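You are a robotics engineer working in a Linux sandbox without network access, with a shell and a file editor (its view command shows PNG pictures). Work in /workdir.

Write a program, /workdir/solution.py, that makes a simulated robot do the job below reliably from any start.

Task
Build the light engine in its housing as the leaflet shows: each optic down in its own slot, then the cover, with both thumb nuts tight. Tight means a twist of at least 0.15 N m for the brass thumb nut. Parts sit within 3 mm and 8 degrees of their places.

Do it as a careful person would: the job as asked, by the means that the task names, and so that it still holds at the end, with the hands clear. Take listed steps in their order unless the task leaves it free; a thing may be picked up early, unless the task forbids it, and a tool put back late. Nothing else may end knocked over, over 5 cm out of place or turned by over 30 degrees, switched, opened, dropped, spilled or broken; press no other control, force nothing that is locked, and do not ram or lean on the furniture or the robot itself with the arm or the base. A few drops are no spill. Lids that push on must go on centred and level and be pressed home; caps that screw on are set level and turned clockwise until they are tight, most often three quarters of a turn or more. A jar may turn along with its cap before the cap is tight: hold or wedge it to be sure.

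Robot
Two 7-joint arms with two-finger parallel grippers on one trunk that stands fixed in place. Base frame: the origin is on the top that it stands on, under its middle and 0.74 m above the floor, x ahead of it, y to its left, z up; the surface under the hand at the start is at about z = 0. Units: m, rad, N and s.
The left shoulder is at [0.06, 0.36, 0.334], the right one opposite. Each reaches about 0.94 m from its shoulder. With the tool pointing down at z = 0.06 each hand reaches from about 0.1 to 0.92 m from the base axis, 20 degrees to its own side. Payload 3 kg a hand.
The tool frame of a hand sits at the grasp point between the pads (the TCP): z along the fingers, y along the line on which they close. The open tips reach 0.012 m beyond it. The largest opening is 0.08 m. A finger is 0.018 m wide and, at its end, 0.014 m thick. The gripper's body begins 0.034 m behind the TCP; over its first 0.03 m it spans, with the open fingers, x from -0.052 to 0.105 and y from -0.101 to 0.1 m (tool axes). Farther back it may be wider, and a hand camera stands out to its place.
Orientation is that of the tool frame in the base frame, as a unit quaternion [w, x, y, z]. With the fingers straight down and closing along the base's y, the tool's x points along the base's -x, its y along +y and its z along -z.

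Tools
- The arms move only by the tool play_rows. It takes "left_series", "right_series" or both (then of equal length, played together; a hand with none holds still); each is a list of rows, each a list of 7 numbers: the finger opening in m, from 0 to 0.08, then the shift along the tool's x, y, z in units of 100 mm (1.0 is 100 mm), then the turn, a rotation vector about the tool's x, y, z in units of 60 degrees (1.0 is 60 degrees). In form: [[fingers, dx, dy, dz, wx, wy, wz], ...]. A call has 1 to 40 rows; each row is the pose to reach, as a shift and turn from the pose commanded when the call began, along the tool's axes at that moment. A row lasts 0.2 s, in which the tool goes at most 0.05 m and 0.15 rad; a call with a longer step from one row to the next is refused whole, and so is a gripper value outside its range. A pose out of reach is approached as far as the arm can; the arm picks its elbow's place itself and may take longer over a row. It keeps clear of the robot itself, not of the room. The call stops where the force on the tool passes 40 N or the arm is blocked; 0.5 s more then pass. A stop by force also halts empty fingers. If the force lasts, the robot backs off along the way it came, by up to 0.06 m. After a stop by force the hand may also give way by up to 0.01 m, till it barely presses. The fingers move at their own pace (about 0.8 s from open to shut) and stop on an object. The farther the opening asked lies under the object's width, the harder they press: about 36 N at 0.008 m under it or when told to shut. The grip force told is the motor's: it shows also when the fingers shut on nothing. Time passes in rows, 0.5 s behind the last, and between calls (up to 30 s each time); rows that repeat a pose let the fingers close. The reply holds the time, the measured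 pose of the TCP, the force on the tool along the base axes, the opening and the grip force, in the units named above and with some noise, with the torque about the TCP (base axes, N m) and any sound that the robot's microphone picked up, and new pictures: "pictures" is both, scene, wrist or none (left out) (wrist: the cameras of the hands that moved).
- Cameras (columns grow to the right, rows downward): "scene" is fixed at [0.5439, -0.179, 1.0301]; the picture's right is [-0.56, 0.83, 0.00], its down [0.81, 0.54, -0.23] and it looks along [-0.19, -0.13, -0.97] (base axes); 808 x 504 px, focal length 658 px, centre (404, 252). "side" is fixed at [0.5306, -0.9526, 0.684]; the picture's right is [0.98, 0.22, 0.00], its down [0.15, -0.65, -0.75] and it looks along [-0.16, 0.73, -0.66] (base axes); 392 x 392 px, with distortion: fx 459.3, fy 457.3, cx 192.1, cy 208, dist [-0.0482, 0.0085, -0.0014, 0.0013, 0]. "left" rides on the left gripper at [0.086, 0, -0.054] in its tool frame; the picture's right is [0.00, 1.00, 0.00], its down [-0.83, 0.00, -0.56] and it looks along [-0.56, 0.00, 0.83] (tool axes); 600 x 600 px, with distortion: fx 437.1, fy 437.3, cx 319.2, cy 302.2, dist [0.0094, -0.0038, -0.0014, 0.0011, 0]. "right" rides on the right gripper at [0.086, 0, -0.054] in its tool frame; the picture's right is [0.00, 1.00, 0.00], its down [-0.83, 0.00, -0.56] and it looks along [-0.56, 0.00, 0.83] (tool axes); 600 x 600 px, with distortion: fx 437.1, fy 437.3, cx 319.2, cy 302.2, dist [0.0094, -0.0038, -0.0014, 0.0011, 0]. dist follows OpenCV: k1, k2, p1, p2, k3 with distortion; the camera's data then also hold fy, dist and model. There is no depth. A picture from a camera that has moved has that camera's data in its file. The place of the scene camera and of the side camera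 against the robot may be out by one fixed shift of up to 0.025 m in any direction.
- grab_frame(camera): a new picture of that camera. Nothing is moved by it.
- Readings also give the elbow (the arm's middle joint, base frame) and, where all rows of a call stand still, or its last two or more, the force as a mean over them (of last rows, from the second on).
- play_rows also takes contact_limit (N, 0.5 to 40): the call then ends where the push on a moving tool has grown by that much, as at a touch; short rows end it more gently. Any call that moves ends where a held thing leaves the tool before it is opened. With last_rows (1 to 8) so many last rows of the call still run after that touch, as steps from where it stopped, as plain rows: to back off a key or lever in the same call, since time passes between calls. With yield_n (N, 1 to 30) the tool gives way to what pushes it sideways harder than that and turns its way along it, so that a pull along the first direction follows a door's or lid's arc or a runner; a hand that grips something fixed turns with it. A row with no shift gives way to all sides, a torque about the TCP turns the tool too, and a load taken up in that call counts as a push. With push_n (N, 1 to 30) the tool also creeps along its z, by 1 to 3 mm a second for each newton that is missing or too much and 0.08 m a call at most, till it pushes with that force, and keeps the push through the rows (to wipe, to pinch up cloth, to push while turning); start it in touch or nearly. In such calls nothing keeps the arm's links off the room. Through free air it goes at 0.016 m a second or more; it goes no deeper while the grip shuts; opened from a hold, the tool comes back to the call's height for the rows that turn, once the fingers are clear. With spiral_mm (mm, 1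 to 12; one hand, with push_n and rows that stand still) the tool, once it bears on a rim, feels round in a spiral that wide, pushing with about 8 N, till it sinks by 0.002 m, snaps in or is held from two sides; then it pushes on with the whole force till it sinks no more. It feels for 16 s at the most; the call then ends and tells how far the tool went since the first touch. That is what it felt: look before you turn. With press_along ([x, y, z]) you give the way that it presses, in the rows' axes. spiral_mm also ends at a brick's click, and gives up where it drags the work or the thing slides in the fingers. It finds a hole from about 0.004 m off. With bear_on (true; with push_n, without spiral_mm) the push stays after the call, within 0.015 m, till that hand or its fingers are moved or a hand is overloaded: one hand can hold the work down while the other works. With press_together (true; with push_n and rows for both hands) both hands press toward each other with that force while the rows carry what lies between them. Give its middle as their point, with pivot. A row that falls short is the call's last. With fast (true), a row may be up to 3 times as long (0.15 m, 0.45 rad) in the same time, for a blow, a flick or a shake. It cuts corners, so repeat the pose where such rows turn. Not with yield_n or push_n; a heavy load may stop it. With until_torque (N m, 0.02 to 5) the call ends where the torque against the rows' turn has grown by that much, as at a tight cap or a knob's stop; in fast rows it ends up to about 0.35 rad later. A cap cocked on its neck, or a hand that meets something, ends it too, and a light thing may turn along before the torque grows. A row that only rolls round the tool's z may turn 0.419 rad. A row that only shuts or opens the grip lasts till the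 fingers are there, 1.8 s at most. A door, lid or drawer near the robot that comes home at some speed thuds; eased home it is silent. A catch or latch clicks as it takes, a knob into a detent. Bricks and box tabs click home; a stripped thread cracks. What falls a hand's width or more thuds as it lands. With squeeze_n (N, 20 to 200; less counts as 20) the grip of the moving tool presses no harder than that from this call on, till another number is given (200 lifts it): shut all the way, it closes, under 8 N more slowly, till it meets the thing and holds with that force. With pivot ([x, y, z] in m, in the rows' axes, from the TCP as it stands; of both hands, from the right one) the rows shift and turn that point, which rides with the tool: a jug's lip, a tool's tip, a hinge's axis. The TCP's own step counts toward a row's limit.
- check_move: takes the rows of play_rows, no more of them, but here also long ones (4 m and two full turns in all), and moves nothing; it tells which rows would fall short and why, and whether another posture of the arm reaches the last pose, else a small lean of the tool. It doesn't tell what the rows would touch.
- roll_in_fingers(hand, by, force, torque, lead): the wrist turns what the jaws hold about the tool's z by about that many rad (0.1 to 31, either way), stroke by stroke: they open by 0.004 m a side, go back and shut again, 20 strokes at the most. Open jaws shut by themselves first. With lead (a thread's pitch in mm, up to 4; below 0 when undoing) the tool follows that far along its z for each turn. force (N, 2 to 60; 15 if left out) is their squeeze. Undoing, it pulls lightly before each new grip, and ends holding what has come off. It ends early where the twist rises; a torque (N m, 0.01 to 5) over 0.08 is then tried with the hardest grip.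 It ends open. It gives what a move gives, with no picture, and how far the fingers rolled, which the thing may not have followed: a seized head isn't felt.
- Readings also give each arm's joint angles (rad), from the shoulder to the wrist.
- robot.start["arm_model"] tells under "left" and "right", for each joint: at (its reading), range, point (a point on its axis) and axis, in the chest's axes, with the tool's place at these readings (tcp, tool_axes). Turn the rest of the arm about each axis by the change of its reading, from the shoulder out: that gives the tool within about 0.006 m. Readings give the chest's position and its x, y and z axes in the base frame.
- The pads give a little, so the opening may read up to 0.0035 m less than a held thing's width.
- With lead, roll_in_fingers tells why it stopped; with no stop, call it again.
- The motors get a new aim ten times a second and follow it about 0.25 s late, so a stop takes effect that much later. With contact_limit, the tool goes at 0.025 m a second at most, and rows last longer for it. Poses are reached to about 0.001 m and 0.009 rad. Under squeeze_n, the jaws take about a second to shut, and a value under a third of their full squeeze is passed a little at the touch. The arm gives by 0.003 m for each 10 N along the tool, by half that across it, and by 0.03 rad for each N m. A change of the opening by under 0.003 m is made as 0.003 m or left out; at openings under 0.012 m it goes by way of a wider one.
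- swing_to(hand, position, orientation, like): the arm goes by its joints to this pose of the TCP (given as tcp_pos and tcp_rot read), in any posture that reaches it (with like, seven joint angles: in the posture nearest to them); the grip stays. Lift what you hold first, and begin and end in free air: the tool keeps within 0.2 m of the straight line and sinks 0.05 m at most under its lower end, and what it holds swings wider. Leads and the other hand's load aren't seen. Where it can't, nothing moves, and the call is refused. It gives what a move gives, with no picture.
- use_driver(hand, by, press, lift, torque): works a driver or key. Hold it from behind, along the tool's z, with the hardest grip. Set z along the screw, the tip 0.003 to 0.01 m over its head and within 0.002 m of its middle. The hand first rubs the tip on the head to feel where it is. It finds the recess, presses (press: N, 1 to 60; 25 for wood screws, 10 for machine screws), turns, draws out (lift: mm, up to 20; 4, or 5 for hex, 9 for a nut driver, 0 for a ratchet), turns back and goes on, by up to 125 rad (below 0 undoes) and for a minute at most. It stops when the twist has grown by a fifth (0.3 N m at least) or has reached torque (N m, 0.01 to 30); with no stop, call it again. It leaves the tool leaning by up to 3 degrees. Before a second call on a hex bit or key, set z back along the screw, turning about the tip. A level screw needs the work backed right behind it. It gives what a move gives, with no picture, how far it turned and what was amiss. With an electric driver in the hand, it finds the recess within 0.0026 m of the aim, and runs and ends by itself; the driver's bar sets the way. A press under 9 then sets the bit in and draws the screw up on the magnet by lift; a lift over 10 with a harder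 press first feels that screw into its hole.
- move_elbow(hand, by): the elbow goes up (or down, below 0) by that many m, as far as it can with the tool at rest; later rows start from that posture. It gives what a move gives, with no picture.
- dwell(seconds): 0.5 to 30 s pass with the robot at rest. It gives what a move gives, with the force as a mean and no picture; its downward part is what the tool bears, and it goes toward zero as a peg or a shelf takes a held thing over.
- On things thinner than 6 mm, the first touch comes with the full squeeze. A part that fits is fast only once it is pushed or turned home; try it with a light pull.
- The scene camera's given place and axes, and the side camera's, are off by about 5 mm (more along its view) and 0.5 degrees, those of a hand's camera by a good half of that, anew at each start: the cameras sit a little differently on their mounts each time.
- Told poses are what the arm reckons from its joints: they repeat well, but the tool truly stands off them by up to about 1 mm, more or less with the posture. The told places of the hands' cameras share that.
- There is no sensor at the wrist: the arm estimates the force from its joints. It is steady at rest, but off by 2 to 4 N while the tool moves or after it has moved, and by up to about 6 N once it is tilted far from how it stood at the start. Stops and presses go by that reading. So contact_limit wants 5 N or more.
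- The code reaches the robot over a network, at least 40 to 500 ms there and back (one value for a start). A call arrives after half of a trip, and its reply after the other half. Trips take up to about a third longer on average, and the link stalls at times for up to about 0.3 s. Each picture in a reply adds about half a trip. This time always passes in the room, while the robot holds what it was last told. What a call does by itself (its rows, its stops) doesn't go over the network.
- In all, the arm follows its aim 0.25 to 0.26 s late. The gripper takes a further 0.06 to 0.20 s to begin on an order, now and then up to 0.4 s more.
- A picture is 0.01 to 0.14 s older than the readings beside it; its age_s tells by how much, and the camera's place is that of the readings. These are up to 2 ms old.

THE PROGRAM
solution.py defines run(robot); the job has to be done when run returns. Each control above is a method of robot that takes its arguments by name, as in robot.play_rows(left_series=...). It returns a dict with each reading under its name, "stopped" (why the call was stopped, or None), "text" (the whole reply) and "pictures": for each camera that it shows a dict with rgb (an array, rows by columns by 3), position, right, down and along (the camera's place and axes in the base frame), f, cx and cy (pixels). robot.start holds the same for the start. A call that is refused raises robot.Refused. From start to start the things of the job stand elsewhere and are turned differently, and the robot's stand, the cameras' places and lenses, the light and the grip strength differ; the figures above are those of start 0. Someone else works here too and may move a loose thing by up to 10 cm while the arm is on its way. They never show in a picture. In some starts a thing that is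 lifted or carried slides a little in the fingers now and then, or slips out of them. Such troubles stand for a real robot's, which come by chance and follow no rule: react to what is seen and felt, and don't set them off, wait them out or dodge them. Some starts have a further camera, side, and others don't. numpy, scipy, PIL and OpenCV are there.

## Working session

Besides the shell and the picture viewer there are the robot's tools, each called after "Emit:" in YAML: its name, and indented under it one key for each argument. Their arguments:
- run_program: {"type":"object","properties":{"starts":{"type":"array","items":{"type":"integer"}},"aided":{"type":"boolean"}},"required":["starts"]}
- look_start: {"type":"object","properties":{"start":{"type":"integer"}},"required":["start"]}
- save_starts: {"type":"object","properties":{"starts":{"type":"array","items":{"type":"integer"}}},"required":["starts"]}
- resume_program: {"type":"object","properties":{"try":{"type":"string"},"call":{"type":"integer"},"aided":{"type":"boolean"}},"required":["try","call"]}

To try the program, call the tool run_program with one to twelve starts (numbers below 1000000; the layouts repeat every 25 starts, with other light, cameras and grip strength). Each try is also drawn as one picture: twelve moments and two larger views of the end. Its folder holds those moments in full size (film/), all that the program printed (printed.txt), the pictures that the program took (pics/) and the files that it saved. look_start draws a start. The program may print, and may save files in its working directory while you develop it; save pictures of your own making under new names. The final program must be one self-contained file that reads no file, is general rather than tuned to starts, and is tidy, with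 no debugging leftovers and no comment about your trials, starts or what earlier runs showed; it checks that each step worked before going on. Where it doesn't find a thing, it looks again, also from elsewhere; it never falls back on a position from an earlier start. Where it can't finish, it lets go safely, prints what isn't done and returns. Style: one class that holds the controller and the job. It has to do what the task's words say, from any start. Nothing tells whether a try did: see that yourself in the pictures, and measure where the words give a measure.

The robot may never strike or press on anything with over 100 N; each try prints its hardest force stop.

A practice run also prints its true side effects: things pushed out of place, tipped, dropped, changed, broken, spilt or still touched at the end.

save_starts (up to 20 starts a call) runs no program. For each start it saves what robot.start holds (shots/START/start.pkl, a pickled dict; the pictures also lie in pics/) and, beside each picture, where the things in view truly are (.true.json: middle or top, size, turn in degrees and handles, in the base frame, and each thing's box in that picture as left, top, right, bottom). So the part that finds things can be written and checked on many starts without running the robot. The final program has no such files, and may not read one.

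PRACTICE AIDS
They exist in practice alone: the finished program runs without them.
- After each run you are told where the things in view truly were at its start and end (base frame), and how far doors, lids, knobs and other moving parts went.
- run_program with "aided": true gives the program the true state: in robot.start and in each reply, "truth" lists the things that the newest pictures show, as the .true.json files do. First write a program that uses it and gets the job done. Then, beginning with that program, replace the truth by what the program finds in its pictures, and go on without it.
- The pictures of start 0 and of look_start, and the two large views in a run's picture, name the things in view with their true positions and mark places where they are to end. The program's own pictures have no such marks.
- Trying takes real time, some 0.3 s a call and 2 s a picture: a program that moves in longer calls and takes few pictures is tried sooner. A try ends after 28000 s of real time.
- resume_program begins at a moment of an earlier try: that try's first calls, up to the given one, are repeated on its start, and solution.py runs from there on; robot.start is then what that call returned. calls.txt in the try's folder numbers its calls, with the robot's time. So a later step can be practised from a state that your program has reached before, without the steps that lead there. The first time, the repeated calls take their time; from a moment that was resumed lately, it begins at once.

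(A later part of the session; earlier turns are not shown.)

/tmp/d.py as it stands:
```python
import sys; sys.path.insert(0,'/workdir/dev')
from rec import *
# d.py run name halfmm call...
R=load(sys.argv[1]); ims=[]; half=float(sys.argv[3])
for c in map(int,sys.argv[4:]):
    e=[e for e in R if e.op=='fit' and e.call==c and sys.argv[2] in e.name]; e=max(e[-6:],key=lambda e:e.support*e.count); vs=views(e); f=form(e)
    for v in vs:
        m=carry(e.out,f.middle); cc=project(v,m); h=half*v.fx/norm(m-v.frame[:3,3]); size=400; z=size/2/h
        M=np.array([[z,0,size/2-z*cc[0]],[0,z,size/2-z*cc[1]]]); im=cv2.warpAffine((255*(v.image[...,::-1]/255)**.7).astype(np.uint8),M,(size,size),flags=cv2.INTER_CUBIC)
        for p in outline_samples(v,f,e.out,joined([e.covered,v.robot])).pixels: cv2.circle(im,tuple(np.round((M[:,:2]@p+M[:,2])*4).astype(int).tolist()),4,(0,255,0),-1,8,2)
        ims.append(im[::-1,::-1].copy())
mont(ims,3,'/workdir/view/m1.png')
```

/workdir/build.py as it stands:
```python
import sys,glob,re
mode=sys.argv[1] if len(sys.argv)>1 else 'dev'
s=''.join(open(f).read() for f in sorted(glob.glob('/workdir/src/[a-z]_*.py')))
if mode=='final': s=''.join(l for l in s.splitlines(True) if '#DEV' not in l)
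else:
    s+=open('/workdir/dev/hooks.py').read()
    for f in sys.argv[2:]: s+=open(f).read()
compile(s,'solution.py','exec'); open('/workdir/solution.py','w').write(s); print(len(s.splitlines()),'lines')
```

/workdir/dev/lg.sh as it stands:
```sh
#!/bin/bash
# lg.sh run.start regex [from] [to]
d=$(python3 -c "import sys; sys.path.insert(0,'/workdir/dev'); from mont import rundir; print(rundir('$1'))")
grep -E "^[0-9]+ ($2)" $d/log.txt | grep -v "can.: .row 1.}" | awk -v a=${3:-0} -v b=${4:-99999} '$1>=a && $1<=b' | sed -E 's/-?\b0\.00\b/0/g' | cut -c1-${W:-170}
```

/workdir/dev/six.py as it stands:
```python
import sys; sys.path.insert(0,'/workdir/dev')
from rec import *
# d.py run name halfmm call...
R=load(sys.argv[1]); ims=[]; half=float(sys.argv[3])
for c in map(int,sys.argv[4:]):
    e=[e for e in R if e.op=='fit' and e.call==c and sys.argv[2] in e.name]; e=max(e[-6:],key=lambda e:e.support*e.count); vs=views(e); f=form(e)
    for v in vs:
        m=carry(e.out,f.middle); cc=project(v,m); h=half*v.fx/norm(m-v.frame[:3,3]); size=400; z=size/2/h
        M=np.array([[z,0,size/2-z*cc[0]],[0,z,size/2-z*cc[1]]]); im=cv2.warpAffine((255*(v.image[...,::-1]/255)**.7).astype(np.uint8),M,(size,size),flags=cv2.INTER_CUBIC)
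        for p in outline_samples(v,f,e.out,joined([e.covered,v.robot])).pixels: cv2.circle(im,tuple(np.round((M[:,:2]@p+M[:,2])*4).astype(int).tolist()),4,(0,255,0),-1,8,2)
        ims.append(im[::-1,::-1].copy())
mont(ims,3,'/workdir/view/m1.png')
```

View /workdir/view/m1.png

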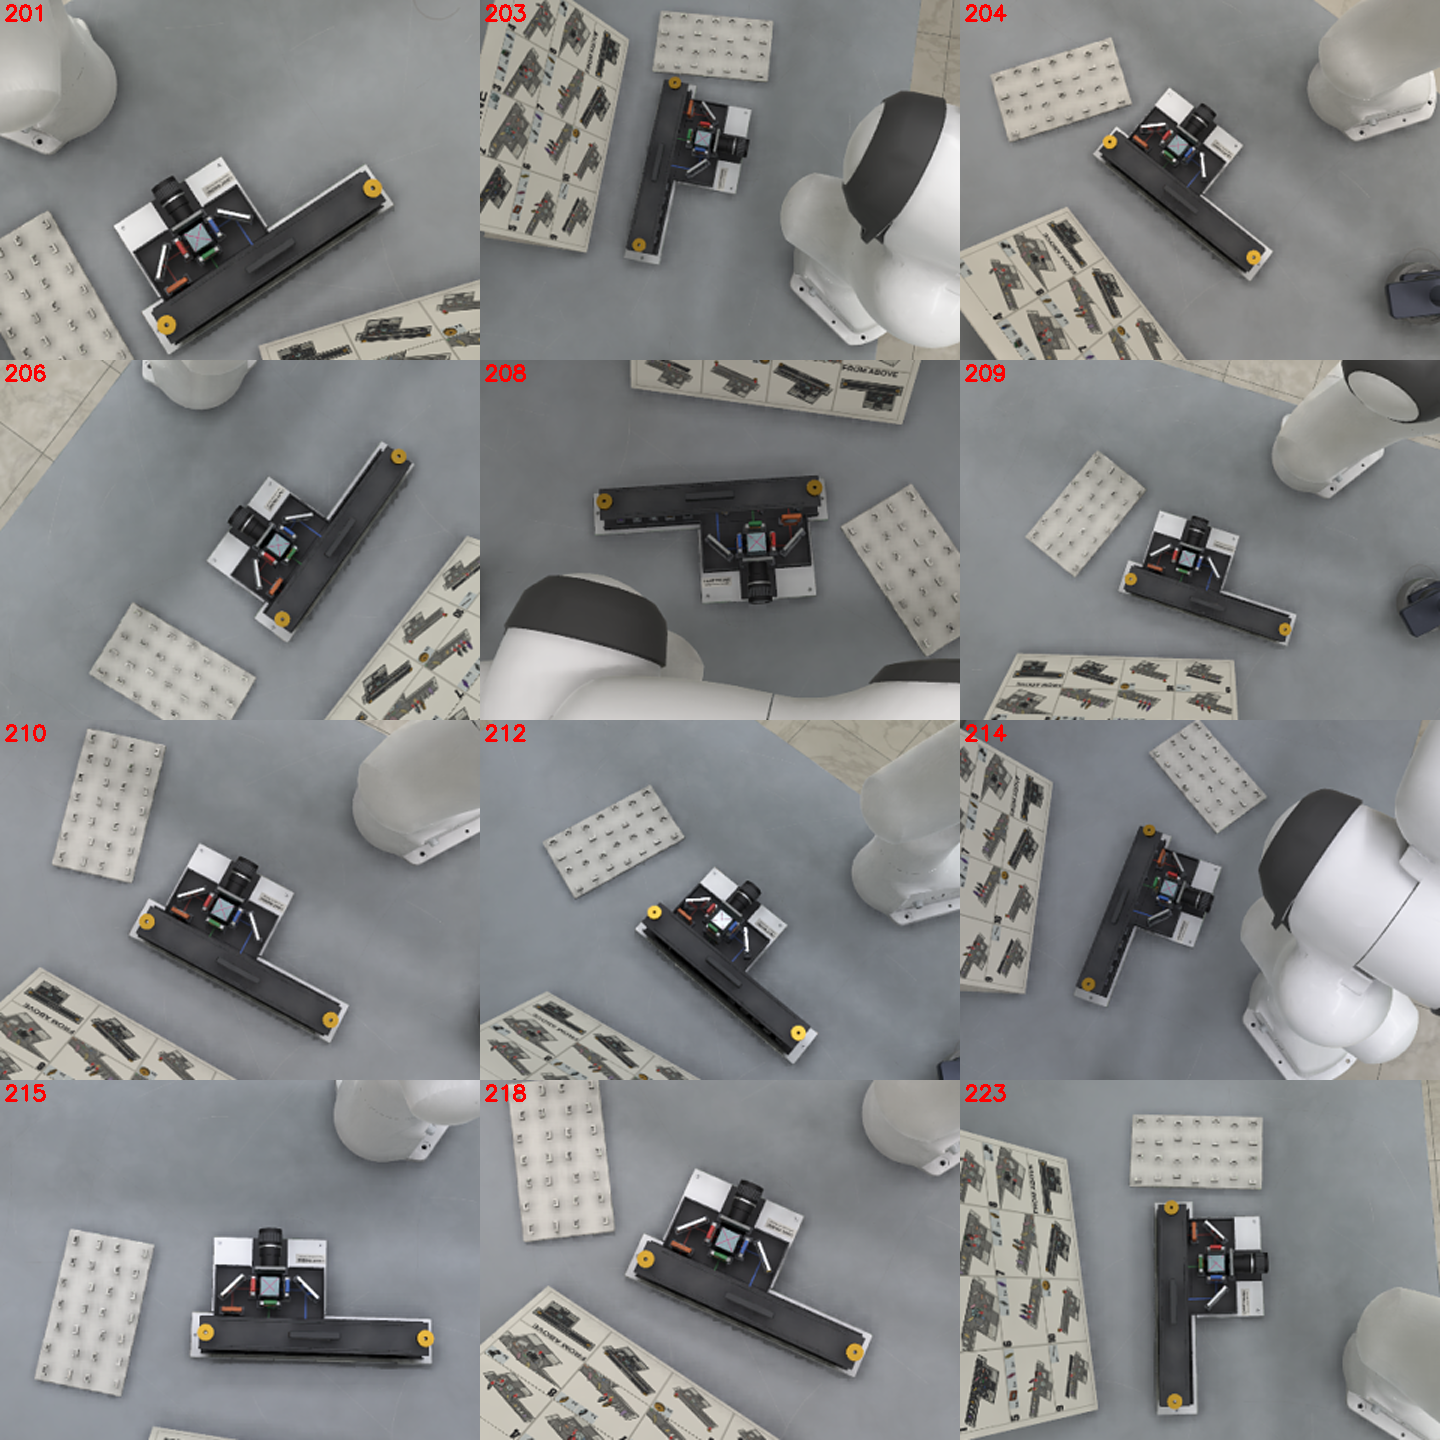

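```bash
cd /workdir; grep "seat .* 3 " runs/063_start204/log.txt | cut -c1-110; echo; W=100 dev/lg.sh 63.201 "STEP|SETBACK|clearing|found" | tr '\n' ';' | cut -c1-2500; echo; grep -h "^[0-9]* nut 0" runs/063_start210/log.txt | cut -c1-50; n=$(grep "seat .* 3 " runs/063_start204/log.txt | head -1 | cut -d' ' -f1); python3 dev/six.py 63.204 "converter" 150 $n | tail -1
```

```text
863 seat mirror 3 0.92 0.83 249 [0.24 1.25 -0.34 | 2.26 -0.33 0.02]
863 seat green panel 3 0.85 0.77 170 [0.17 -0.53 0.06 | 0.03 0.19 -0.33]
863 seat lens array 3 0.91 0.80 93 [-0.16 -0.13 0.10 | 0.44 -0.52 -0.04]
863 seat pink splitter 3 0.94 0.78 124 [0.10 1.41 0.17 | 3.09 -1.00 0.29]
863 seat relay lens 3 0.98 0.80 94 [0.23 -0.06 0.30 | -0.03 0.35 0.41]
863 seat ultraviolet filter 3 1.00 0.86 76 [0.60 -0.31 -0.53 | -0.27 -0.40 -0.24]
863 seat mirror 3 0.85 0.69 254 [-0.73 -1.78 -0.02 | -2.00 0.72 0.08]
863 seat condenser 3 0.86 0.79 111 [0.10 -1.75 -0.84 | -2.33 0.17 0.67]
863 seat red panel 3 0.81 0.72 171 [0.03 -0.38 0.71 | -0.63 -0.52 0.68]
863 seat yellow splitter 3 0.93 0.86 120 [-0.19 -1.51 -0.06 | -3.13 1.34 0.45]
863 seat lens array 3 0.91 0.81 100 [-0.22 0.04 -0.13 | 0.60 -0.08 0.30]
863 seat blue panel 3 0.90 0.83 198 [0.62 0.38 -0.09 | -0.67 -0.26 -0.39]
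863 seat mirror 3 0.85 0.73 252 [0.01 -0.86 -1.28 | -2.83 0.16 0.14]
863 seat converter 3 0.92 0.81 106 [0.17 -0.98 -0.48 | -0.90 0.12 -0.29]
863 seat objective 3 0.89 0.85 304 [1.03 -0.23 0.02 | -0.52 -1.07 0.39]
863 seat prism 3 0.91 0.87 252 [0.17 -1.25 0.38 | -0.82 -0.73 0.17]

57 STEP prism;113 SETBACK the prism is not where it was;156 found prism slant 0 [139.77 -190.97 16.67]   ;161 clearing green panel 82.07;209 found green panel slant 0 [119.72 180.12 25.39]   ;226 clearing mirror 64.96;286 found mirror slant 0 [210.28 179.71 18.74]   ;328 clearing condenser 100.73;375 clearing lens array 116.15;439 found lens array slant 0 [-299.88 149.97 19.56]   ;482 clearing condenser 85.96;566 found condenser slant 0 [-180.65 150.22 19.37]   ;633 SETBACK the prism slipped out of the fingers;653 found prism slant 90 [118.45 -10.60 12.77]   ;722 found prism slant 0 [61.58 147.77 17.02]   ;752 STEP red panel;790 STEP green panel;819 STEP blue panel;850 STEP mirror;879 STEP mirror;906 STEP mirror;937 STEP relay lens;979 found relay lens slant 0 [120.11 179.49 18.89]   ;1011 STEP pink splitter;1040 STEP yellow splitter;1084 found yellow splitter slant 0 [120.78 180.18 18.89]   ;1120 STEP lens array;1149 STEP lens array;1197 found lens array slant 0 [120.71 179.74 18.89]   ;1228 STEP ultraviolet filter;1255 STEP condenser;1277 STEP converter;1299 STEP objective;1349 found objective slant 0 [121.18 179.40 19.89]   ;1402 SETBACK the objective does not go into its place;1434 found objective slant 0 [212.82 182.86 19.74]   ;1482 STEP cover;1525 STEP nut;1595 STEP nut;1659 found nut slant 0 [120.60 179.25 8.04]   ;

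532 nut 0.93 198 [0.48 0.53 5.41 | -0.00 0.00 0.00
543 nut 0.95 130 [0.48 0.52 4.15 | -0.00 0.00 0.00
558 nut 0.93 198 [0.71 0.42 1.72 | -0.00 0.00 0.00
573 nut 0.89 199 [0.56 0.70 0.82 | -0.00 0.00 0.00
576 nut 0.91 198 [0.59 0.76 0.75 | -0.00 0.00 0.00
603 nut 0.90 198 [1.15 -0.11 5.62 | 0.00 0.00 -0.0
618 nut 0.93 196 [1.41 -0.59 3.65 | 0.00 0.00 -0.0
633 nut 0.95 197 [1.24 -0.37 1.57 | 0.00 0.00 -0.0
638 nut 0.91 195 [1.14 -0.00 0.84 | 0.00 0.00 -0.0
643 nut 0.90 197 [1.38 -0.14 0.86 | 0.00 0.00 -0.0
```

View /workdir/view/m1.png

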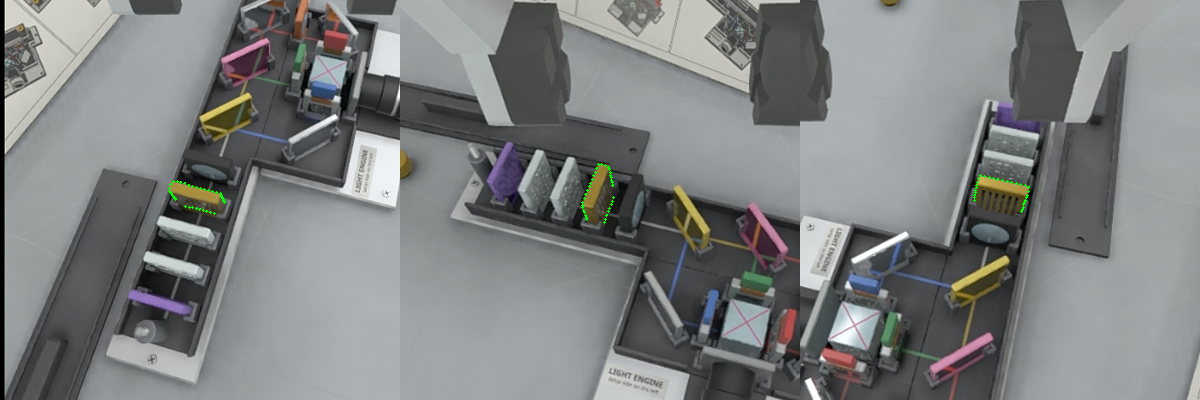

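```bash
cd /workdir; python3 build.py final; mkdir -p keep/v10 && cp src/*.py keep/v10/ && cp solution.py keep/v10/solution_final.py
python3 - <<'E'
import ast,re,builtins
src=open('/workdir/solution.py').read(); t=ast.parse(src)
print('longest',max(map(len,src.splitlines())),[i+1 for i,l in enumerate(src.splitlines()) if len(l)>112])
print('classes',[n.name for n in ast.walk(t) if isinstance(n,ast.ClassDef)])
used={n.id for n in ast.walk(t) if isinstance(n,ast.Name) and isinstance(n.ctx,ast.Load)}|{n.attr for n in ast.walk(t) if isinstance(n,ast.Attribute)}
defs={n.name for n in ast.walk(t) if isinstance(n,(ast.FunctionDef,ast.ClassDef))}
defs|={(a.asname or a.name) for n in t.body if isinstance(n,(ast.Import,ast.ImportFrom)) for a in n.names}
stores={n.id for n in ast.walk(t) if isinstance(n,ast.Name) and isinstance(n.ctx,ast.Store)}
args={n.arg for n in ast.walk(t) if isinstance(n,ast.arg)}
print('unused',sorted((defs|stores|args)-used))
print('undefined',sorted({n.id for n in ast.walk(t) if isinstance(n,ast.Name)}-defs-stores-args-set(dir(builtins))))
for f in ast.walk(t):
    if isinstance(f,ast.FunctionDef):
        ld={n.id for n in ast.walk(f) if isinstance(n,ast.Name) and isinstance(n.ctx,ast.Load)}|{n.target.id for n in ast.walk(f) if isinstance(n,ast.AugAssign) and isinstance(n.target,ast.Name)}
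        st={n.id for n in ast.walk(f) if isinstance(n,ast.Name) and isinstance(n.ctx,ast.Store)}|{a.arg for a in f.args.args}
        if st-ld-{'_','self'}: print('local',f.name,st-ld-{'_','self'})
print(re.findall(r'.*(?:DEV|open\(|pickle|truth|\blog\(|snap).*',src))
E
grep -n "print(\|  # \|^# [A-Z]" solution.py | grep -v "# ------" | cut -c1-140
```

```text
2005 lines
longest 112 []
classes ['LightEngineBuilder']
unused ['_', '__init__']
undefined ['setback', 'trouble']
['    red, green, blue = np.moveaxis(np.log((np.asarray(ratios, np.float32) + .25) / 1.25), -1, 0)']
193:# Colours are ratios to the colour of the table.
252:# Flat optics: width, thickness and colour.
264:# A nut meets its thread at this height over the cover; it is held at NUT_PINCH over its foot.
267:# The leaflet's steps in order, each with its place in the housing. The housing's
292:# The rack has a holder made to measure for each flat optic.
314:    # A mirror's narrow sides show their surroundings; the rims of its faces stand out better.
430:# Two lines across the top of the objective's ribbed ring: opposite its foot, and beside that.
1106:# Where along the housing a hand's camera aims to be calibrated, with its range, tilt and twist.
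1591:            # A nut is best set on with the wrist in the middle of its range, ready to roll.
1960:                print(f"Setback: {setback}.")
1996:            print(f"Stopped: {trouble}. Not done: {', '.join(name for name, _ in self.undone())}.")
1998:            print("All optics sit in their slots, the cover is on and both thumb nuts are tight.")
```

Emit:
run_program:
  starts: [310,311,312,313,314,315,316,317,318,319,320,321]

```text
start 310: the program ran to its end; ended at 2157 s after 744 calls; force stops 4, the hardest at 56 N; side effects: none; picture: runs/064_start310/film.png
truly, at the start (base frame, m): ultraviolet filter middle [0.493, -0.424, 0.027], turned -30.0 degrees; lens array middle [0.445, -0.507, 0.027], turned -30.0 degrees; lens array middle [0.518, -0.512, 0.027], turned -30.0 degrees; polarising converter middle [0.566, -0.43, 0.027], turned -30.0 degrees; condenser middle [0.469, -0.595, 0.027], turned -30.0 degrees; yellow colour splitter middle [0.502, -0.54, 0.027], turned -30.0 degrees; pink colour splitter middle [0.461, -0.479, 0.027], turned -30.0 degrees; fold mirror middle [0.412, -0.562, 0.027], turned -30.0 degrees; fold mirror middle [0.55, -0.457, 0.027], turned -30.0 degrees; fold mirror middle [0.509, -0.396, 0.027], turned -30.0 degrees; relay lens middle [0.477, -0.452, 0.027], turned -30.0 degrees; blue picture panel middle [0.534, -0.485, 0.034], turned -30.0 degrees; green picture panel middle [0.429, -0.534, 0.034], turned -30.0 degrees; red picture panel middle [0.485, -0.568, 0.034], turned -30.0 degrees; cross prism middle [0.476, -0.157, 0.017], turned -77.0 degrees; flanged objective middle [0.329, -0.444, 0.02], turned 22.0 degrees
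truly, at the end (base frame, m): ultraviolet filter middle [0.28, -0.099, 0.031], turned 45.0 degrees; lens array middle [0.297, -0.117, 0.031], turned 45.0 degrees; lens array middle [0.313, -0.134, 0.031], turned 45.0 degrees; polarising converter middle [0.331, -0.151, 0.031], turned 45.0 degrees; condenser middle [0.349, -0.169, 0.031], turned 45.0 degrees; yellow colour splitter middle [0.379, -0.2, 0.031], turned 90.0 degrees; pink colour splitter middle [0.417, -0.237, 0.031], turned 90.0 degrees; fold mirror middle [0.331, -0.247, 0.031], turned 90.0 degrees; fold mirror middle [0.454, -0.275, 0.031], turned -90.0 degrees; fold mirror middle [0.406, -0.323, 0.031], turned 0.0 degrees; relay lens middle [0.43, -0.299, 0.031], turned -45.0 degrees; blue picture panel middle [0.352, -0.268, 0.038], turned 45.0 degrees; green picture panel middle [0.385, -0.268, 0.038], turned -45.0 degrees; red picture panel middle [0.386, -0.302, 0.038], turned 45.0 degrees; cross prism middle [0.369, -0.285, 0.029], turned -45.0 degrees; flanged objective middle [0.33, -0.322, 0.032], turned -45.0 degrees
Setback: the objective is not where it was.
Setback: the objective slipped out of the fingers.
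All optics sit in their slots, the cover is on and both thumb nuts are tight.

start 311: the program ran to its end; ended at 2186 s after 886 calls; force stops 0; side effects: none; picture: runs/064_start311/film.png
truly, at the start (base frame, m): ultraviolet filter middle [0.545, -0.29, 0.027], turned -48.0 degrees; lens array middle [0.473, -0.353, 0.027], turned -48.0 degrees; lens array middle [0.541, -0.381, 0.027], turned -48.0 degrees; polarising converter middle [0.612, -0.318, 0.027], turned -48.0 degrees; condenser middle [0.469, -0.445, 0.027], turned -48.0 degrees; yellow colour splitter middle [0.517, -0.403, 0.027], turned -48.0 degrees; pink colour splitter middle [0.497, -0.332, 0.027], turned -48.0 degrees; fold mirror middle [0.425, -0.396, 0.027], turned -48.0 degrees; fold mirror middle [0.588, -0.339, 0.027], turned -48.0 degrees; fold mirror middle [0.568, -0.268, 0.027], turned -48.0 degrees; relay lens middle [0.521, -0.311, 0.027], turned -48.0 degrees; blue picture panel middle [0.565, -0.36, 0.034], turned -48.0 degrees; green picture panel middle [0.449, -0.375, 0.034], turned -48.0 degrees; red picture panel middle [0.493, -0.424, 0.034], turned -48.0 degrees; cross prism middle [0.349, -0.375, 0.017], turned -9.0 degrees; flanged objective middle [0.356, -0.05, 0.02], turned -139.0 degrees
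truly, at the end (base frame, m): ultraviolet filter middle [0.209, -0.029, 0.031], turned 45.0 degrees; lens array middle [0.226, -0.046, 0.031], turned 45.0 degrees; lens array middle [0.242, -0.063, 0.031], turned 45.0 degrees; polarising converter middle [0.26, -0.08, 0.031], turned 45.0 degrees; condenser middle [0.278, -0.098, 0.031], turned 46.0 degrees; yellow colour splitter middle [0.309, -0.129, 0.031], turned 90.0 degrees; pink colour splitter middle [0.346, -0.166, 0.031], turned -90.0 degrees; fold mirror middle [0.261, -0.177, 0.031], turned -90.0 degrees; fold mirror middle [0.383, -0.203, 0.031], turned -90.0 degrees; fold mirror middle [0.335, -0.252, 0.031], turned 0.0 degrees; relay lens middle [0.359, -0.228, 0.031], turned -45.0 degrees; blue picture panel middle [0.281, -0.197, 0.038], turned 45.0 degrees; green picture panel middle [0.315, -0.197, 0.038], turned -45.0 degrees; red picture panel middle [0.314, -0.231, 0.038], turned 45.0 degrees; cross prism middle [0.298, -0.214, 0.029], turned 45.0 degrees; flanged objective middle [0.26, -0.252, 0.032], turned -45.0 degrees
Setback: the objective slipped out of the fingers.
Setback: the arm was stopped while it carried the cover.
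All optics sit in their slots, the cover is on and both thumb nuts are tight.

start 312: the program ran to its end; ended at 1817 s after 801 calls; force stops 0; side effects: none; picture: runs/064_start312/film.png
truly, at the start (base frame, m): ultraviolet filter middle [0.592, -0.405, 0.027], turned -62.0 degrees; lens array middle [0.506, -0.45, 0.027], turned -62.0 degrees; lens array middle [0.565, -0.493, 0.027], turned -62.0 degrees; polarising converter middle [0.65, -0.449, 0.027], turned -62.0 degrees; condenser middle [0.48, -0.538, 0.027], turned -62.0 degrees; yellow colour splitter middle [0.537, -0.508, 0.027], turned -62.0 degrees; pink colour splitter middle [0.535, -0.435, 0.027], turned -62.0 degrees; fold mirror middle [0.45, -0.479, 0.027], turned -62.0 degrees; fold mirror middle [0.622, -0.464, 0.027], turned -62.0 degrees; fold mirror middle [0.62, -0.391, 0.027], turned -62.0 degrees; relay lens middle [0.563, -0.42, 0.027], turned -62.0 degrees; blue picture panel middle [0.594, -0.479, 0.034], turned -62.0 degrees; green picture panel middle [0.478, -0.464, 0.034], turned -62.0 degrees; red picture panel middle [0.509, -0.523, 0.034], turned -62.0 degrees; cross prism middle [0.063, -0.209, 0.017], turned -22.0 degrees; flanged objective middle [0.285, -0.497, 0.02], turned 124.0 degrees
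truly, at the end (base frame, m): ultraviolet filter middle [0.28, -0.1, 0.031], turned 45.0 degrees; lens array middle [0.297, -0.117, 0.031], turned 45.0 degrees; lens array middle [0.313, -0.133, 0.031], turned 45.0 degrees; polarising converter middle [0.331, -0.151, 0.031], turned 45.0 degrees; condenser middle [0.349, -0.169, 0.031], turned 45.0 degrees; yellow colour splitter middle [0.379, -0.2, 0.031], turned -90.0 degrees; pink colour splitter middle [0.417, -0.237, 0.031], turned -90.0 degrees; fold mirror middle [0.331, -0.248, 0.031], turned -90.0 degrees; fold mirror middle [0.454, -0.275, 0.031], turned -90.0 degrees; fold mirror middle [0.406, -0.323, 0.031], turned 0.0 degrees; relay lens middle [0.43, -0.299, 0.031], turned -45.0 degrees; blue picture panel middle [0.351, -0.268, 0.038], turned -135.0 degrees; green picture panel middle [0.385, -0.268, 0.038], turned -45.0 degrees; red picture panel middle [0.386, -0.302, 0.038], turned 45.0 degrees; cross prism middle [0.369, -0.285, 0.029], turned -135.0 degrees; flanged objective middle [0.331, -0.322, 0.032], turned -45.0 degrees
All optics sit in their slots, the cover is on and both thumb nuts are tight.

start 313: the program ran to its end; ended at 3460 s after 1335 calls; force stops 1, the hardest at 43 N; side effects: none; picture: runs/064_start313/film.png
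truly, at the start (base frame, m): ultraviolet filter middle [0.562, -0.328, 0.027], turned -59.0 degrees; lens array middle [0.48, -0.378, 0.027], turned -59.0 degrees; lens array middle [0.541, -0.417, 0.027], turned -59.0 degrees; polarising converter middle [0.623, -0.368, 0.027], turned -59.0 degrees; condenser middle [0.459, -0.467, 0.027], turned -59.0 degrees; yellow colour splitter middle [0.514, -0.434, 0.027], turned -59.0 degrees; pink colour splitter middle [0.507, -0.361, 0.027], turned -59.0 degrees; fold mirror middle [0.425, -0.411, 0.027], turned -59.0 degrees; fold mirror middle [0.596, -0.384, 0.027], turned -59.0 degrees; fold mirror middle [0.589, -0.311, 0.027], turned -59.0 degrees; relay lens middle [0.534, -0.344, 0.027], turned -59.0 degrees; blue picture panel middle [0.569, -0.401, 0.034], turned -59.0 degrees; green picture panel middle [0.452, -0.394, 0.034], turned -59.0 degrees; red picture panel middle [0.486, -0.451, 0.034], turned -59.0 degrees; cross prism middle [0.45, -0.115, 0.017], turned -63.0 degrees; flanged objective middle [0.056, 0.098, 0.02], turned -177.0 degrees
truly, at the end (base frame, m): ultraviolet filter middle [0.244, -0.064, 0.031], turned 45.0 degrees; lens array middle [0.261, -0.081, 0.031], turned 45.0 degrees; lens array middle [0.278, -0.098, 0.031], turned 45.0 degrees; polarising converter middle [0.295, -0.116, 0.031], turned 45.0 degrees; condenser middle [0.313, -0.133, 0.031], turned 45.0 degrees; yellow colour splitter middle [0.344, -0.164, 0.031], turned -90.0 degrees; pink colour splitter middle [0.381, -0.202, 0.031], turned -90.0 degrees; fold mirror middle [0.296, -0.212, 0.031], turned -90.0 degrees; fold mirror middle [0.419, -0.239, 0.031], turned -90.0 degrees; fold mirror middle [0.37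, -0.287, 0.031], turned 0.0 degrees; relay lens middle [0.395, -0.264, 0.031], turned -45.0 degrees; blue picture panel middle [0.316, -0.233, 0.038], turned 45.0 degrees; green picture panel middle [0.35, -0.232, 0.038], turned -45.0 degrees; red picture panel middle [0.35, -0.267, 0.038], turned 45.0 degrees; cross prism middle [0.333, -0.25, 0.029], turned -135.0 degrees; flanged objective middle [0.295, -0.288, 0.032], turned -45.0 degrees
Setback: the prism slipped out of the fingers.
Setback: the objective is not where it was.
Setback: the objective is not where it was.
Setback: the fingers did not close on the cover.
Setback: the nut slipped out of the fingers.
Setback: the nut slipped out of the fingers.
Setback: the nut does not come free.
All optics sit in their slots, the cover is on and both thumb nuts are tight.

start 314: the program ran to its end; ended at 1920 s after 847 calls; force stops 0; side effects: none; picture: runs/064_start314/film.png
truly, at the start (base frame, m): ultraviolet filter middle [0.582, -0.378, 0.027], turned -78.0 degrees; lens array middle [0.488, -0.397, 0.027], turned -78.0 degrees; lens array middle [0.533, -0.455, 0.027], turned -78.0 degrees; polarising converter middle [0.627, -0.436, 0.027], turned -78.0 degrees; condenser middle [0.439, -0.475, 0.027], turned -78.0 degrees; yellow colour splitter middle [0.501, -0.462, 0.027], turned -78.0 degrees; pink colour splitter middle [0.519, -0.391, 0.027], turned -78.0 degrees; fold mirror middle [0.425, -0.411, 0.027], turned -78.0 degrees; fold mirror middle [0.595, -0.442, 0.027], turned -78.0 degrees; fold mirror middle [0.613, -0.371, 0.027], turned -78.0 degrees; relay lens middle [0.55, -0.384, 0.027], turned -78.0 degrees; blue picture panel middle [0.564, -0.449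, 0.034], turned -78.0 degrees; green picture panel middle [0.456, -0.404, 0.034], turned -78.0 degrees; red picture panel middle [0.47, -0.468, 0.034], turned -78.0 degrees; cross prism middle [0.229, -0.416, 0.017], turned 65.0 degrees; flanged objective middle [0.161, -0.246, 0.02], turned -81.0 degrees
truly, at the end (base frame, m): ultraviolet filter middle [0.244, -0.065, 0.031], turned 45.0 degrees; lens array middle [0.261, -0.082, 0.031], turned 45.0 degrees; lens array middle [0.278, -0.099, 0.031], turned 45.0 degrees; polarising converter middle [0.295, -0.115, 0.031], turned 45.0 degrees; condenser middle [0.313, -0.134, 0.031], turned 45.0 degrees; yellow colour splitter middle [0.344, -0.164, 0.031], turned -90.0 degrees; pink colour splitter middle [0.381, -0.202, 0.031], turned -90.0 degrees; fold mirror middle [0.295, -0.213, 0.031], turned -90.0 degrees; fold mirror middle [0.419, -0.239, 0.031], turned -90.0 degrees; fold mirror middle [0.37, -0.287, 0.031], turned 0.0 degrees; relay lens middle [0.394, -0.263, 0.031], turned -45.0 degrees; blue picture panel middle [0.316, -0.232, 0.038], turned -135.0 degrees; green picture panel middle [0.35, -0.233, 0.038], turned -45.0 degrees; red picture panel middle [0.35, -0.266, 0.038], turned 45.0 degrees; cross prism middle [0.333, -0.25, 0.029], turned 45.0 degrees; flanged objective middle [0.295, -0.287, 0.032], turned -45.0 degrees
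All optics sit in their slots, the cover is on and both thumb nuts are tight.

start 315: the program ran to its end; ended at 1973 s after 795 calls; force stops 0; side effects: none; picture: runs/064_start315/film.png
truly, at the start (base frame, m): ultraviolet filter middle [0.606, -0.372, 0.027], turned -54.0 degrees; lens array middle [0.528, -0.428, 0.027], turned -54.0 degrees; lens array middle [0.592, -0.463, 0.027], turned -54.0 degrees; polarising converter middle [0.67, -0.407, 0.027], turned -54.0 degrees; condenser middle [0.514, -0.519, 0.027], turned -54.0 degrees; yellow colour splitter middle [0.566, -0.482, 0.027], turned -54.0 degrees; pink colour splitter middle [0.554, -0.409, 0.027], turned -54.0 degrees; fold mirror middle [0.476, -0.465, 0.027], turned -54.0 degrees; fold mirror middle [0.644, -0.426, 0.027], turned -54.0 degrees; fold mirror middle [0.632, -0.353, 0.027], turned -54.0 degrees; relay lens middle [0.58, -0.391, 0.027], turned -54.0 degrees; blue picture panel middle [0.618, -0.444, 0.034], turned -54.0 degrees; green picture panel middle [0.502, -0.447, 0.034], turned -54.0 degrees; red picture panel middle [0.54, -0.5, 0.034], turned -54.0 degrees; cross prism middle [0.091, -0.202, 0.017], turned 147.0 degrees; flanged objective middle [0.241, -0.185, 0.02], turned 23.0 degrees
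truly, at the end (base frame, m): ultraviolet filter middle [0.279, -0.1, 0.031], turned 45.0 degrees; lens array middle [0.296, -0.117, 0.031], turned 45.0 degrees; lens array middle [0.313, -0.134, 0.031], turned 45.0 degrees; polarising converter middle [0.33, -0.151, 0.031], turned 45.0 degrees; condenser middle [0.349, -0.169, 0.031], turned 45.0 degrees; yellow colour splitter middle [0.379, -0.2, 0.031], turned -90.0 degrees; pink colour splitter middle [0.417, -0.237, 0.031], turned -90.0 degrees; fold mirror middle [0.331, -0.247, 0.031], turned -90.0 degrees; fold mirror middle [0.454, -0.274, 0.031], turned -90.0 degrees; fold mirror middle [0.406, -0.322, 0.031], turned 0.0 degrees; relay lens middle [0.43, -0.299, 0.031], turned -45.0 degrees; blue picture panel middle [0.351, -0.268, 0.038], turned -135.0 degrees; green picture panel middle [0.385, -0.268, 0.038], turned -45.0 degrees; red picture panel middle [0.385, -0.302, 0.038], turned 45.0 degrees; cross prism middle [0.369, -0.285, 0.029], turned 135.0 degrees; flanged objective middle [0.331, -0.323, 0.032], turned -45.0 degrees
All optics sit in their slots, the cover is on and both thumb nuts are tight.

start 316: the program ran to its end; ended at 1650 s after 746 calls; force stops 0; side effects: none; picture: runs/064_start316/film.png
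truly, at the start (base frame, m): ultraviolet filter middle [0.641, -0.342, 0.027], turned -54.0 degrees; lens array middle [0.564, -0.399, 0.027], turned -54.0 degrees; lens array middle [0.629, -0.434, 0.027], turned -54.0 degrees; polarising converter middle [0.706, -0.376, 0.027], turned -54.0 degrees; condenser middle [0.552, -0.491, 0.027], turned -54.0 degrees; yellow colour splitter middle [0.603, -0.453, 0.027], turned -54.0 degrees; pink colour splitter middle [0.59, -0.38, 0.027], turned -54.0 degrees; fold mirror middle [0.513, -0.437, 0.027], turned -54.0 degrees; fold mirror middle [0.681, -0.395, 0.027], turned -54.0 degrees; fold mirror middle [0.667, -0.323, 0.027], turned -54.0 degrees; relay lens middle [0.616, -0.361, 0.027], turned -54.0 degrees; blue picture panel middle [0.655, -0.415, 0.034], turned -54.0 degrees; green picture panel middle [0.538, -0.418, 0.034], turned -54.0 degrees; red picture panel middle [0.578, -0.472, 0.034], turned -54.0 degrees; cross prism middle [0.117, 0.001, 0.017], turned -44.0 degrees; flanged objective middle [0.172, -0.243, 0.02], turned -49.0 degrees
truly, at the end (base frame, m): ultraviolet filter middle [0.28, -0.1, 0.031], turned 45.0 degrees; lens array middle [0.296, -0.117, 0.031], turned 45.0 degrees; lens array middle [0.313, -0.134, 0.031], turned 45.0 degrees; polarising converter middle [0.331, -0.151, 0.031], turned 45.0 degrees; condenser middle [0.349, -0.169, 0.031], turned 45.0 degrees; yellow colour splitter middle [0.379, -0.2, 0.031], turned -90.0 degrees; pink colour splitter middle [0.417, -0.237, 0.031], turned -90.0 degrees; fold mirror middle [0.331, -0.247, 0.031], turned -90.0 degrees; fold mirror middle [0.454, -0.275, 0.031], turned -90.0 degrees; fold mirror middle [0.406, -0.322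, 0.031], turned 0.0 degrees; relay lens middle [0.43, -0.299, 0.031], turned -45.0 degrees; blue picture panel middle [0.351, -0.268, 0.038], turned -135.0 degrees; green picture panel middle [0.385, -0.268, 0.038], turned -45.0 degrees; red picture panel middle [0.386, -0.302, 0.038], turned 45.0 degrees; cross prism middle [0.368, -0.286, 0.029], turned -135.0 degrees; flanged objective middle [0.331, -0.322, 0.032], turned -45.0 degrees
All optics sit in their slots, the cover is on and both thumb nuts are tight.

start 317: the program ran to its end; ended at 1487 s after 655 calls; force stops 0; side effects: none; picture: runs/064_start317/film.png
truly, at the start (base frame, m): ultraviolet filter middle [0.598, -0.373, 0.027], turned -52.0 degrees; lens array middle [0.522, -0.431, 0.027], turned -52.0 degrees; lens array middle [0.588, -0.464, 0.027], turned -52.0 degrees; polarising converter middle [0.664, -0.405, 0.027], turned -52.0 degrees; condenser middle [0.512, -0.523, 0.027], turned -52.0 degrees; yellow colour splitter middle [0.563, -0.484, 0.027], turned -52.0 degrees; pink colour splitter middle [0.547, -0.412, 0.027], turned -52.0 degrees; fold mirror middle [0.472, -0.471, 0.027], turned -52.0 degrees; fold mirror middle [0.638, -0.425, 0.027], turned -52.0 degrees; fold mirror middle [0.623, -0.353, 0.027], turned -52.0 degrees; relay lens middle [0.573, -0.392, 0.027], turned -52.0 degrees; blue picture panel middle [0.613, -0.444, 0.034], turned -52.0 degrees; green picture panel middle [0.497, -0.451, 0.034], turned -52.0 degrees; red picture panel middle [0.537, -0.503, 0.034], turned -52.0 degrees; cross prism middle [0.254, -0.345, 0.017], turned 71.0 degrees; flanged objective middle [0.207, -0.203, 0.02], turned 166.0 degrees
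truly, at the end (base frame, m): ultraviolet filter middle [0.28, -0.1, 0.031], turned 45.0 degrees; lens array middle [0.296, -0.117, 0.031], turned 45.0 degrees; lens array middle [0.313, -0.134, 0.031], turned 45.0 degrees; polarising converter middle [0.33, -0.151, 0.031], turned 45.0 degrees; condenser middle [0.349, -0.169, 0.031], turned 45.0 degrees; yellow colour splitter middle [0.379, -0.2, 0.031], turned -91.0 degrees; pink colour splitter middle [0.416, -0.237, 0.031], turned -90.0 degrees; fold mirror middle [0.331, -0.248, 0.031], turned -90.0 degrees; fold mirror middle [0.454, -0.275, 0.031], turned -90.0 degrees; fold mirror middle [0.406, -0.322, 0.031], turned 0.0 degrees; relay lens middle [0.43, -0.299, 0.031], turned -45.0 degrees; blue picture panel middle [0.351, -0.268, 0.038], turned 45.0 degrees; green picture panel middle [0.385, -0.268, 0.038], turned -45.0 degrees; red picture panel middle [0.386, -0.302, 0.038], turned 45.0 degrees; cross prism middle [0.368, -0.285, 0.029], turned 45.0 degrees; flanged objective middle [0.331, -0.323, 0.032], turned -45.0 degrees
All optics sit in their slots, the cover is on and both thumb nuts are tight.

start 318: the program ran to its end; ended at 1920 s after 787 calls; force stops 0; side effects: none; picture: runs/064_start318/film.png
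truly, at the start (base frame, m): ultraviolet filter middle [0.526, -0.409, 0.027], turned -14.0 degrees; lens array middle [0.503, -0.502, 0.027], turned -14.0 degrees; lens array middle [0.575, -0.487, 0.027], turned -14.0 degrees; polarising converter middle [0.598, -0.394, 0.027], turned -14.0 degrees; condenser middle [0.551, -0.58, 0.027], turned -14.0 degrees; yellow colour splitter middle [0.567, -0.518, 0.027], turned -14.0 degrees; pink colour splitter middle [0.511, -0.471, 0.027], turned -14.0 degrees; fold mirror middle [0.487, -0.564, 0.027], turned -14.0 degrees; fold mirror middle [0.59, -0.425, 0.027], turned -14.0 degrees; fold mirror middle [0.534, -0.378, 0.027], turned -14.0 degrees; relay lens middle [0.518, -0.44, 0.027], turned -14.0 degrees; blue picture panel middle [0.582, -0.456, 0.034], turned -14.0 degrees; green picture panel middle [0.495, -0.533, 0.034], turned -14.0 degrees; red picture panel middle [0.559, -0.549, 0.034], turned -14.0 degrees; cross prism middle [0.372, -0.431, 0.017], turned 2.0 degrees; flanged objective middle [0.2, -0.383, 0.02], turned -11.0 degrees
truly, at the end (base frame, m): ultraviolet filter middle [0.279, -0.1, 0.031], turned 45.0 degrees; lens array middle [0.296, -0.117, 0.031], turned 45.0 degrees; lens array middle [0.313, -0.134, 0.031], turned 45.0 degrees; polarising converter middle [0.33, -0.151, 0.031], turned 45.0 degrees; condenser middle [0.349, -0.169, 0.031], turned 45.0 degrees; yellow colour splitter middle [0.379, -0.2, 0.031], turned 90.0 degrees; pink colour splitter middle [0.416, -0.237, 0.031], turned 90.0 degrees; fold mirror middle [0.331, -0.247, 0.031], turned 90.0 degrees; fold mirror middle [0.454, -0.274, 0.031], turned 90.0 degrees; fold mirror middle [0.406, -0.322, 0.031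], turned 0.0 degrees; relay lens middle [0.43, -0.299, 0.031], turned -45.0 degrees; blue picture panel middle [0.351, -0.268, 0.038], turned 45.0 degrees; green picture panel middle [0.385, -0.268, 0.038], turned -45.0 degrees; red picture panel middle [0.385, -0.302, 0.038], turned 45.0 degrees; cross prism middle [0.368, -0.285, 0.029], turned 45.0 degrees; flanged objective middle [0.331, -0.322, 0.032], turned -45.0 degrees
Setback: the nut is not where it was.
All optics sit in their slots, the cover is on and both thumb nuts are tight.

start 319: the program ran to its end; ended at 1556 s after 722 calls; force stops 0; side effects: none; picture: runs/064_start319/film.png
truly, at the start (base frame, m): ultraviolet filter middle [0.585, -0.369, 0.027], turned -41.0 degrees; lens array middle [0.523, -0.442, 0.027], turned -41.0 degrees; lens array middle [0.593, -0.461, 0.027], turned -41.0 degrees; polarising converter middle [0.656, -0.388, 0.027], turned -41.0 degrees; condenser middle [0.531, -0.533, 0.027], turned -41.0 degrees; yellow colour splitter middle [0.573, -0.485, 0.027], turned -41.0 degrees; pink colour splitter middle [0.543, -0.418, 0.027], turned -41.0 degrees; fold mirror middle [0.481, -0.49, 0.027], turned -41.0 degrees; fold mirror middle [0.635, -0.412, 0.027], turned -41.0 degrees; fold mirror middle [0.606, -0.345, 0.027], turned -41.0 degrees; relay lens middle [0.564, -0.393, 0.027], turned -41.0 degrees; blue picture panel middle [0.614, -0.437, 0.034], turned -41.0 degrees; green picture panel middle [0.502, -0.466, 0.034], turned -41.0 degrees; red picture panel middle [0.552, -0.509, 0.034], turned -41.0 degrees; cross prism middle [0.525, -0.228, 0.017], turned -114.0 degrees; flanged objective middle [0.327, -0.44, 0.02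], turned -29.0 degrees
truly, at the end (base frame, m): ultraviolet filter middle [0.279, -0.1, 0.031], turned 45.0 degrees; lens array middle [0.297, -0.117, 0.031], turned 45.0 degrees; lens array middle [0.313, -0.134, 0.031], turned 45.0 degrees; polarising converter middle [0.33, -0.151, 0.031], turned 45.0 degrees; condenser middle [0.349, -0.169, 0.031], turned 45.0 degrees; yellow colour splitter middle [0.379, -0.199, 0.031], turned -90.0 degrees; pink colour splitter middle [0.416, -0.237, 0.031], turned -90.0 degrees; fold mirror middle [0.331, -0.248, 0.031], turned -90.0 degrees; fold mirror middle [0.454, -0.275, 0.031], turned -90.0 degrees; fold mirror middle [0.406, -0.323, 0.031], turned 0.0 degrees; relay lens middle [0.43, -0.299, 0.031], turned -45.0 degrees; blue picture panel middle [0.351, -0.268, 0.038], turned 45.0 degrees; green picture panel middle [0.385, -0.268, 0.038], turned -45.0 degrees; red picture panel middle [0.385, -0.302, 0.038], turned 45.0 degrees; cross prism middle [0.368, -0.285, 0.029], turned -135.0 degrees; flanged objective middle [0.331, -0.322, 0.032], turned -45.0 degrees
All optics sit in their slots, the cover is on and both thumb nuts are tight.

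start 320: the program ran to its end; ended at 1964 s after 812 calls; force stops 0; side effects: none; picture: runs/064_start320/film.png
truly, at the start (base frame, m): ultraviolet filter middle [0.554, -0.346, 0.027], turned -36.0 degrees; lens array middle [0.497, -0.424, 0.027], turned -36.0 degrees; lens array middle [0.57, -0.436, 0.027], turned -36.0 degrees; polarising converter middle [0.626, -0.359, 0.027], turned -36.0 degrees; condenser middle [0.513, -0.514, 0.027], turned -36.0 degrees; yellow colour splitter middle [0.551, -0.462, 0.027], turned -36.0 degrees; pink colour splitter middle [0.516, -0.398, 0.027], turned -36.0 degrees; fold mirror middle [0.46, -0.476, 0.027], turned -36.0 degrees; fold mirror middle [0.607, -0.385, 0.027], turned -36.0 degrees; fold mirror middle [0.572, -0.32, 0.027], turned -36.0 degrees; relay lens middle [0.535, -0.372, 0.027], turned -36.0 degrees; blue picture panel middle [0.588, -0.41, 0.034], turned -36.0 degrees; green picture panel middle [0.479, -0.45, 0.034], turned -36.0 degrees; red picture panel middle [0.532, -0.488, 0.034], turned -36.0 degrees; cross prism middle [0.209, -0.331, 0.017], turned 3.0 degrees; flanged objective middle [0.476, -0.178, 0.02], turned -134.0 degrees
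truly, at the end (base frame, m): ultraviolet filter middle [0.28, -0.1, 0.031], turned 45.0 degrees; lens array middle [0.296, -0.117, 0.031], turned 45.0 degrees; lens array middle [0.314, -0.134, 0.031], turned 45.0 degrees; polarising converter middle [0.331, -0.151, 0.031], turned 45.0 degrees; condenser middle [0.349, -0.169, 0.031], turned 45.0 degrees; yellow colour splitter middle [0.379, -0.199, 0.031], turned 90.0 degrees; pink colour splitter middle [0.416, -0.237, 0.031], turned -90.0 degrees; fold mirror middle [0.331, -0.247, 0.031], turned 90.0 degrees; fold mirror middle [0.454, -0.275, 0.031], turned -90.0 degrees; fold mirror middle [0.406, -0.323, 0.031], turned 0.0 degrees; relay lens middle [0.43, -0.299, 0.031], turned -45.0 degrees; blue picture panel middle [0.352, -0.268, 0.038], turned 45.0 degrees; green picture panel middle [0.385, -0.268, 0.038], turned -45.0 degrees; red picture panel middle [0.386, -0.302, 0.038], turned 45.0 degrees; cross prism middle [0.368, -0.285, 0.029], turned 45.0 degrees; flanged objective middle [0.331, -0.322, 0.032], turned -45.0 degrees
Setback: the nut is not where it was.
All optics sit in their slots, the cover is on and both thumb nuts are tight.

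start 321: the program ran to its end; ended at 2052 s after 843 calls; force stops 0; side effects: none; picture: runs/064_start321/film.png
truly, at the start (base frame, m): ultraviolet filter middle [0.596, -0.426, 0.027], turned -69.0 degrees; lens array middle [0.507, -0.461, 0.027], turned -69.0 degrees; lens array middle [0.561, -0.511, 0.027], turned -69.0 degrees; polarising converter middle [0.65, -0.475, 0.027], turned -69.0 degrees; condenser middle [0.472, -0.546, 0.027], turned -69.0 degrees; yellow colour splitter middle [0.531, -0.522, 0.027], turned -69.0 degrees; pink colour splitter middle [0.537, -0.449, 0.027], turned -69.0 degrees; fold mirror middle [0.448, -0.484, 0.027], turned -69.0 degrees; fold mirror middle [0.621, -0.487, 0.027], turned -69.0 degrees; fold mirror middle [0.626, -0.414, 0.027], turned -69.0 degrees; relay lens middle [0.567, -0.437, 0.027], turned -69.0 degrees; blue picture panel middle [0.591, -0.499, 0.034], turned -69.0 degrees; green picture panel middle [0.477, -0.473, 0.034], turned -69.0 degrees; red picture panel middle [0.501, -0.534, 0.034], turned -69.0 degrees; cross prism middle [0.535, -0.213, 0.017], turned -78.0 degrees; flanged objective middle [0.15, -0.257, 0.02], turned 70.0 degrees
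truly, at the end (base frame, m): ultraviolet filter middle [0.28, -0.1, 0.031], turned 45.0 degrees; lens array middle [0.296, -0.116, 0.031], turned 45.0 degrees; lens array middle [0.313, -0.134, 0.031], turned 45.0 degrees; polarising converter middle [0.331, -0.151, 0.031], turned 45.0 degrees; condenser middle [0.349, -0.169, 0.031], turned 45.0 degrees; yellow colour splitter middle [0.379, -0.199, 0.031], turned -90.0 degrees; pink colour splitter middle [0.417, -0.237, 0.031], turned -90.0 degrees; fold mirror middle [0.331, -0.247, 0.031], turned -90.0 degrees; fold mirror middle [0.454, -0.274, 0.031], turned -90.0 degrees; fold mirror middle [0.405, -0.323, 0.031], turned 0.0 degrees; relay lens middle [0.43, -0.298, 0.031], turned -45.0 degrees; blue picture panel middle [0.351, -0.268, 0.038], turned -135.0 degrees; green picture panel middle [0.386, -0.268, 0.038], turned -45.0 degrees; red picture panel middle [0.385, -0.302, 0.038], turned 45.0 degrees; cross prism middle [0.369, -0.285, 0.029], turned -45.0 degrees; flanged objective middle [0.331, -0.323, 0.032], turned -44.0 degrees
Setback: the mirror slipped out of the fingers.
All optics sit in their slots, the cover is on and both thumb nuts are tight.
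```

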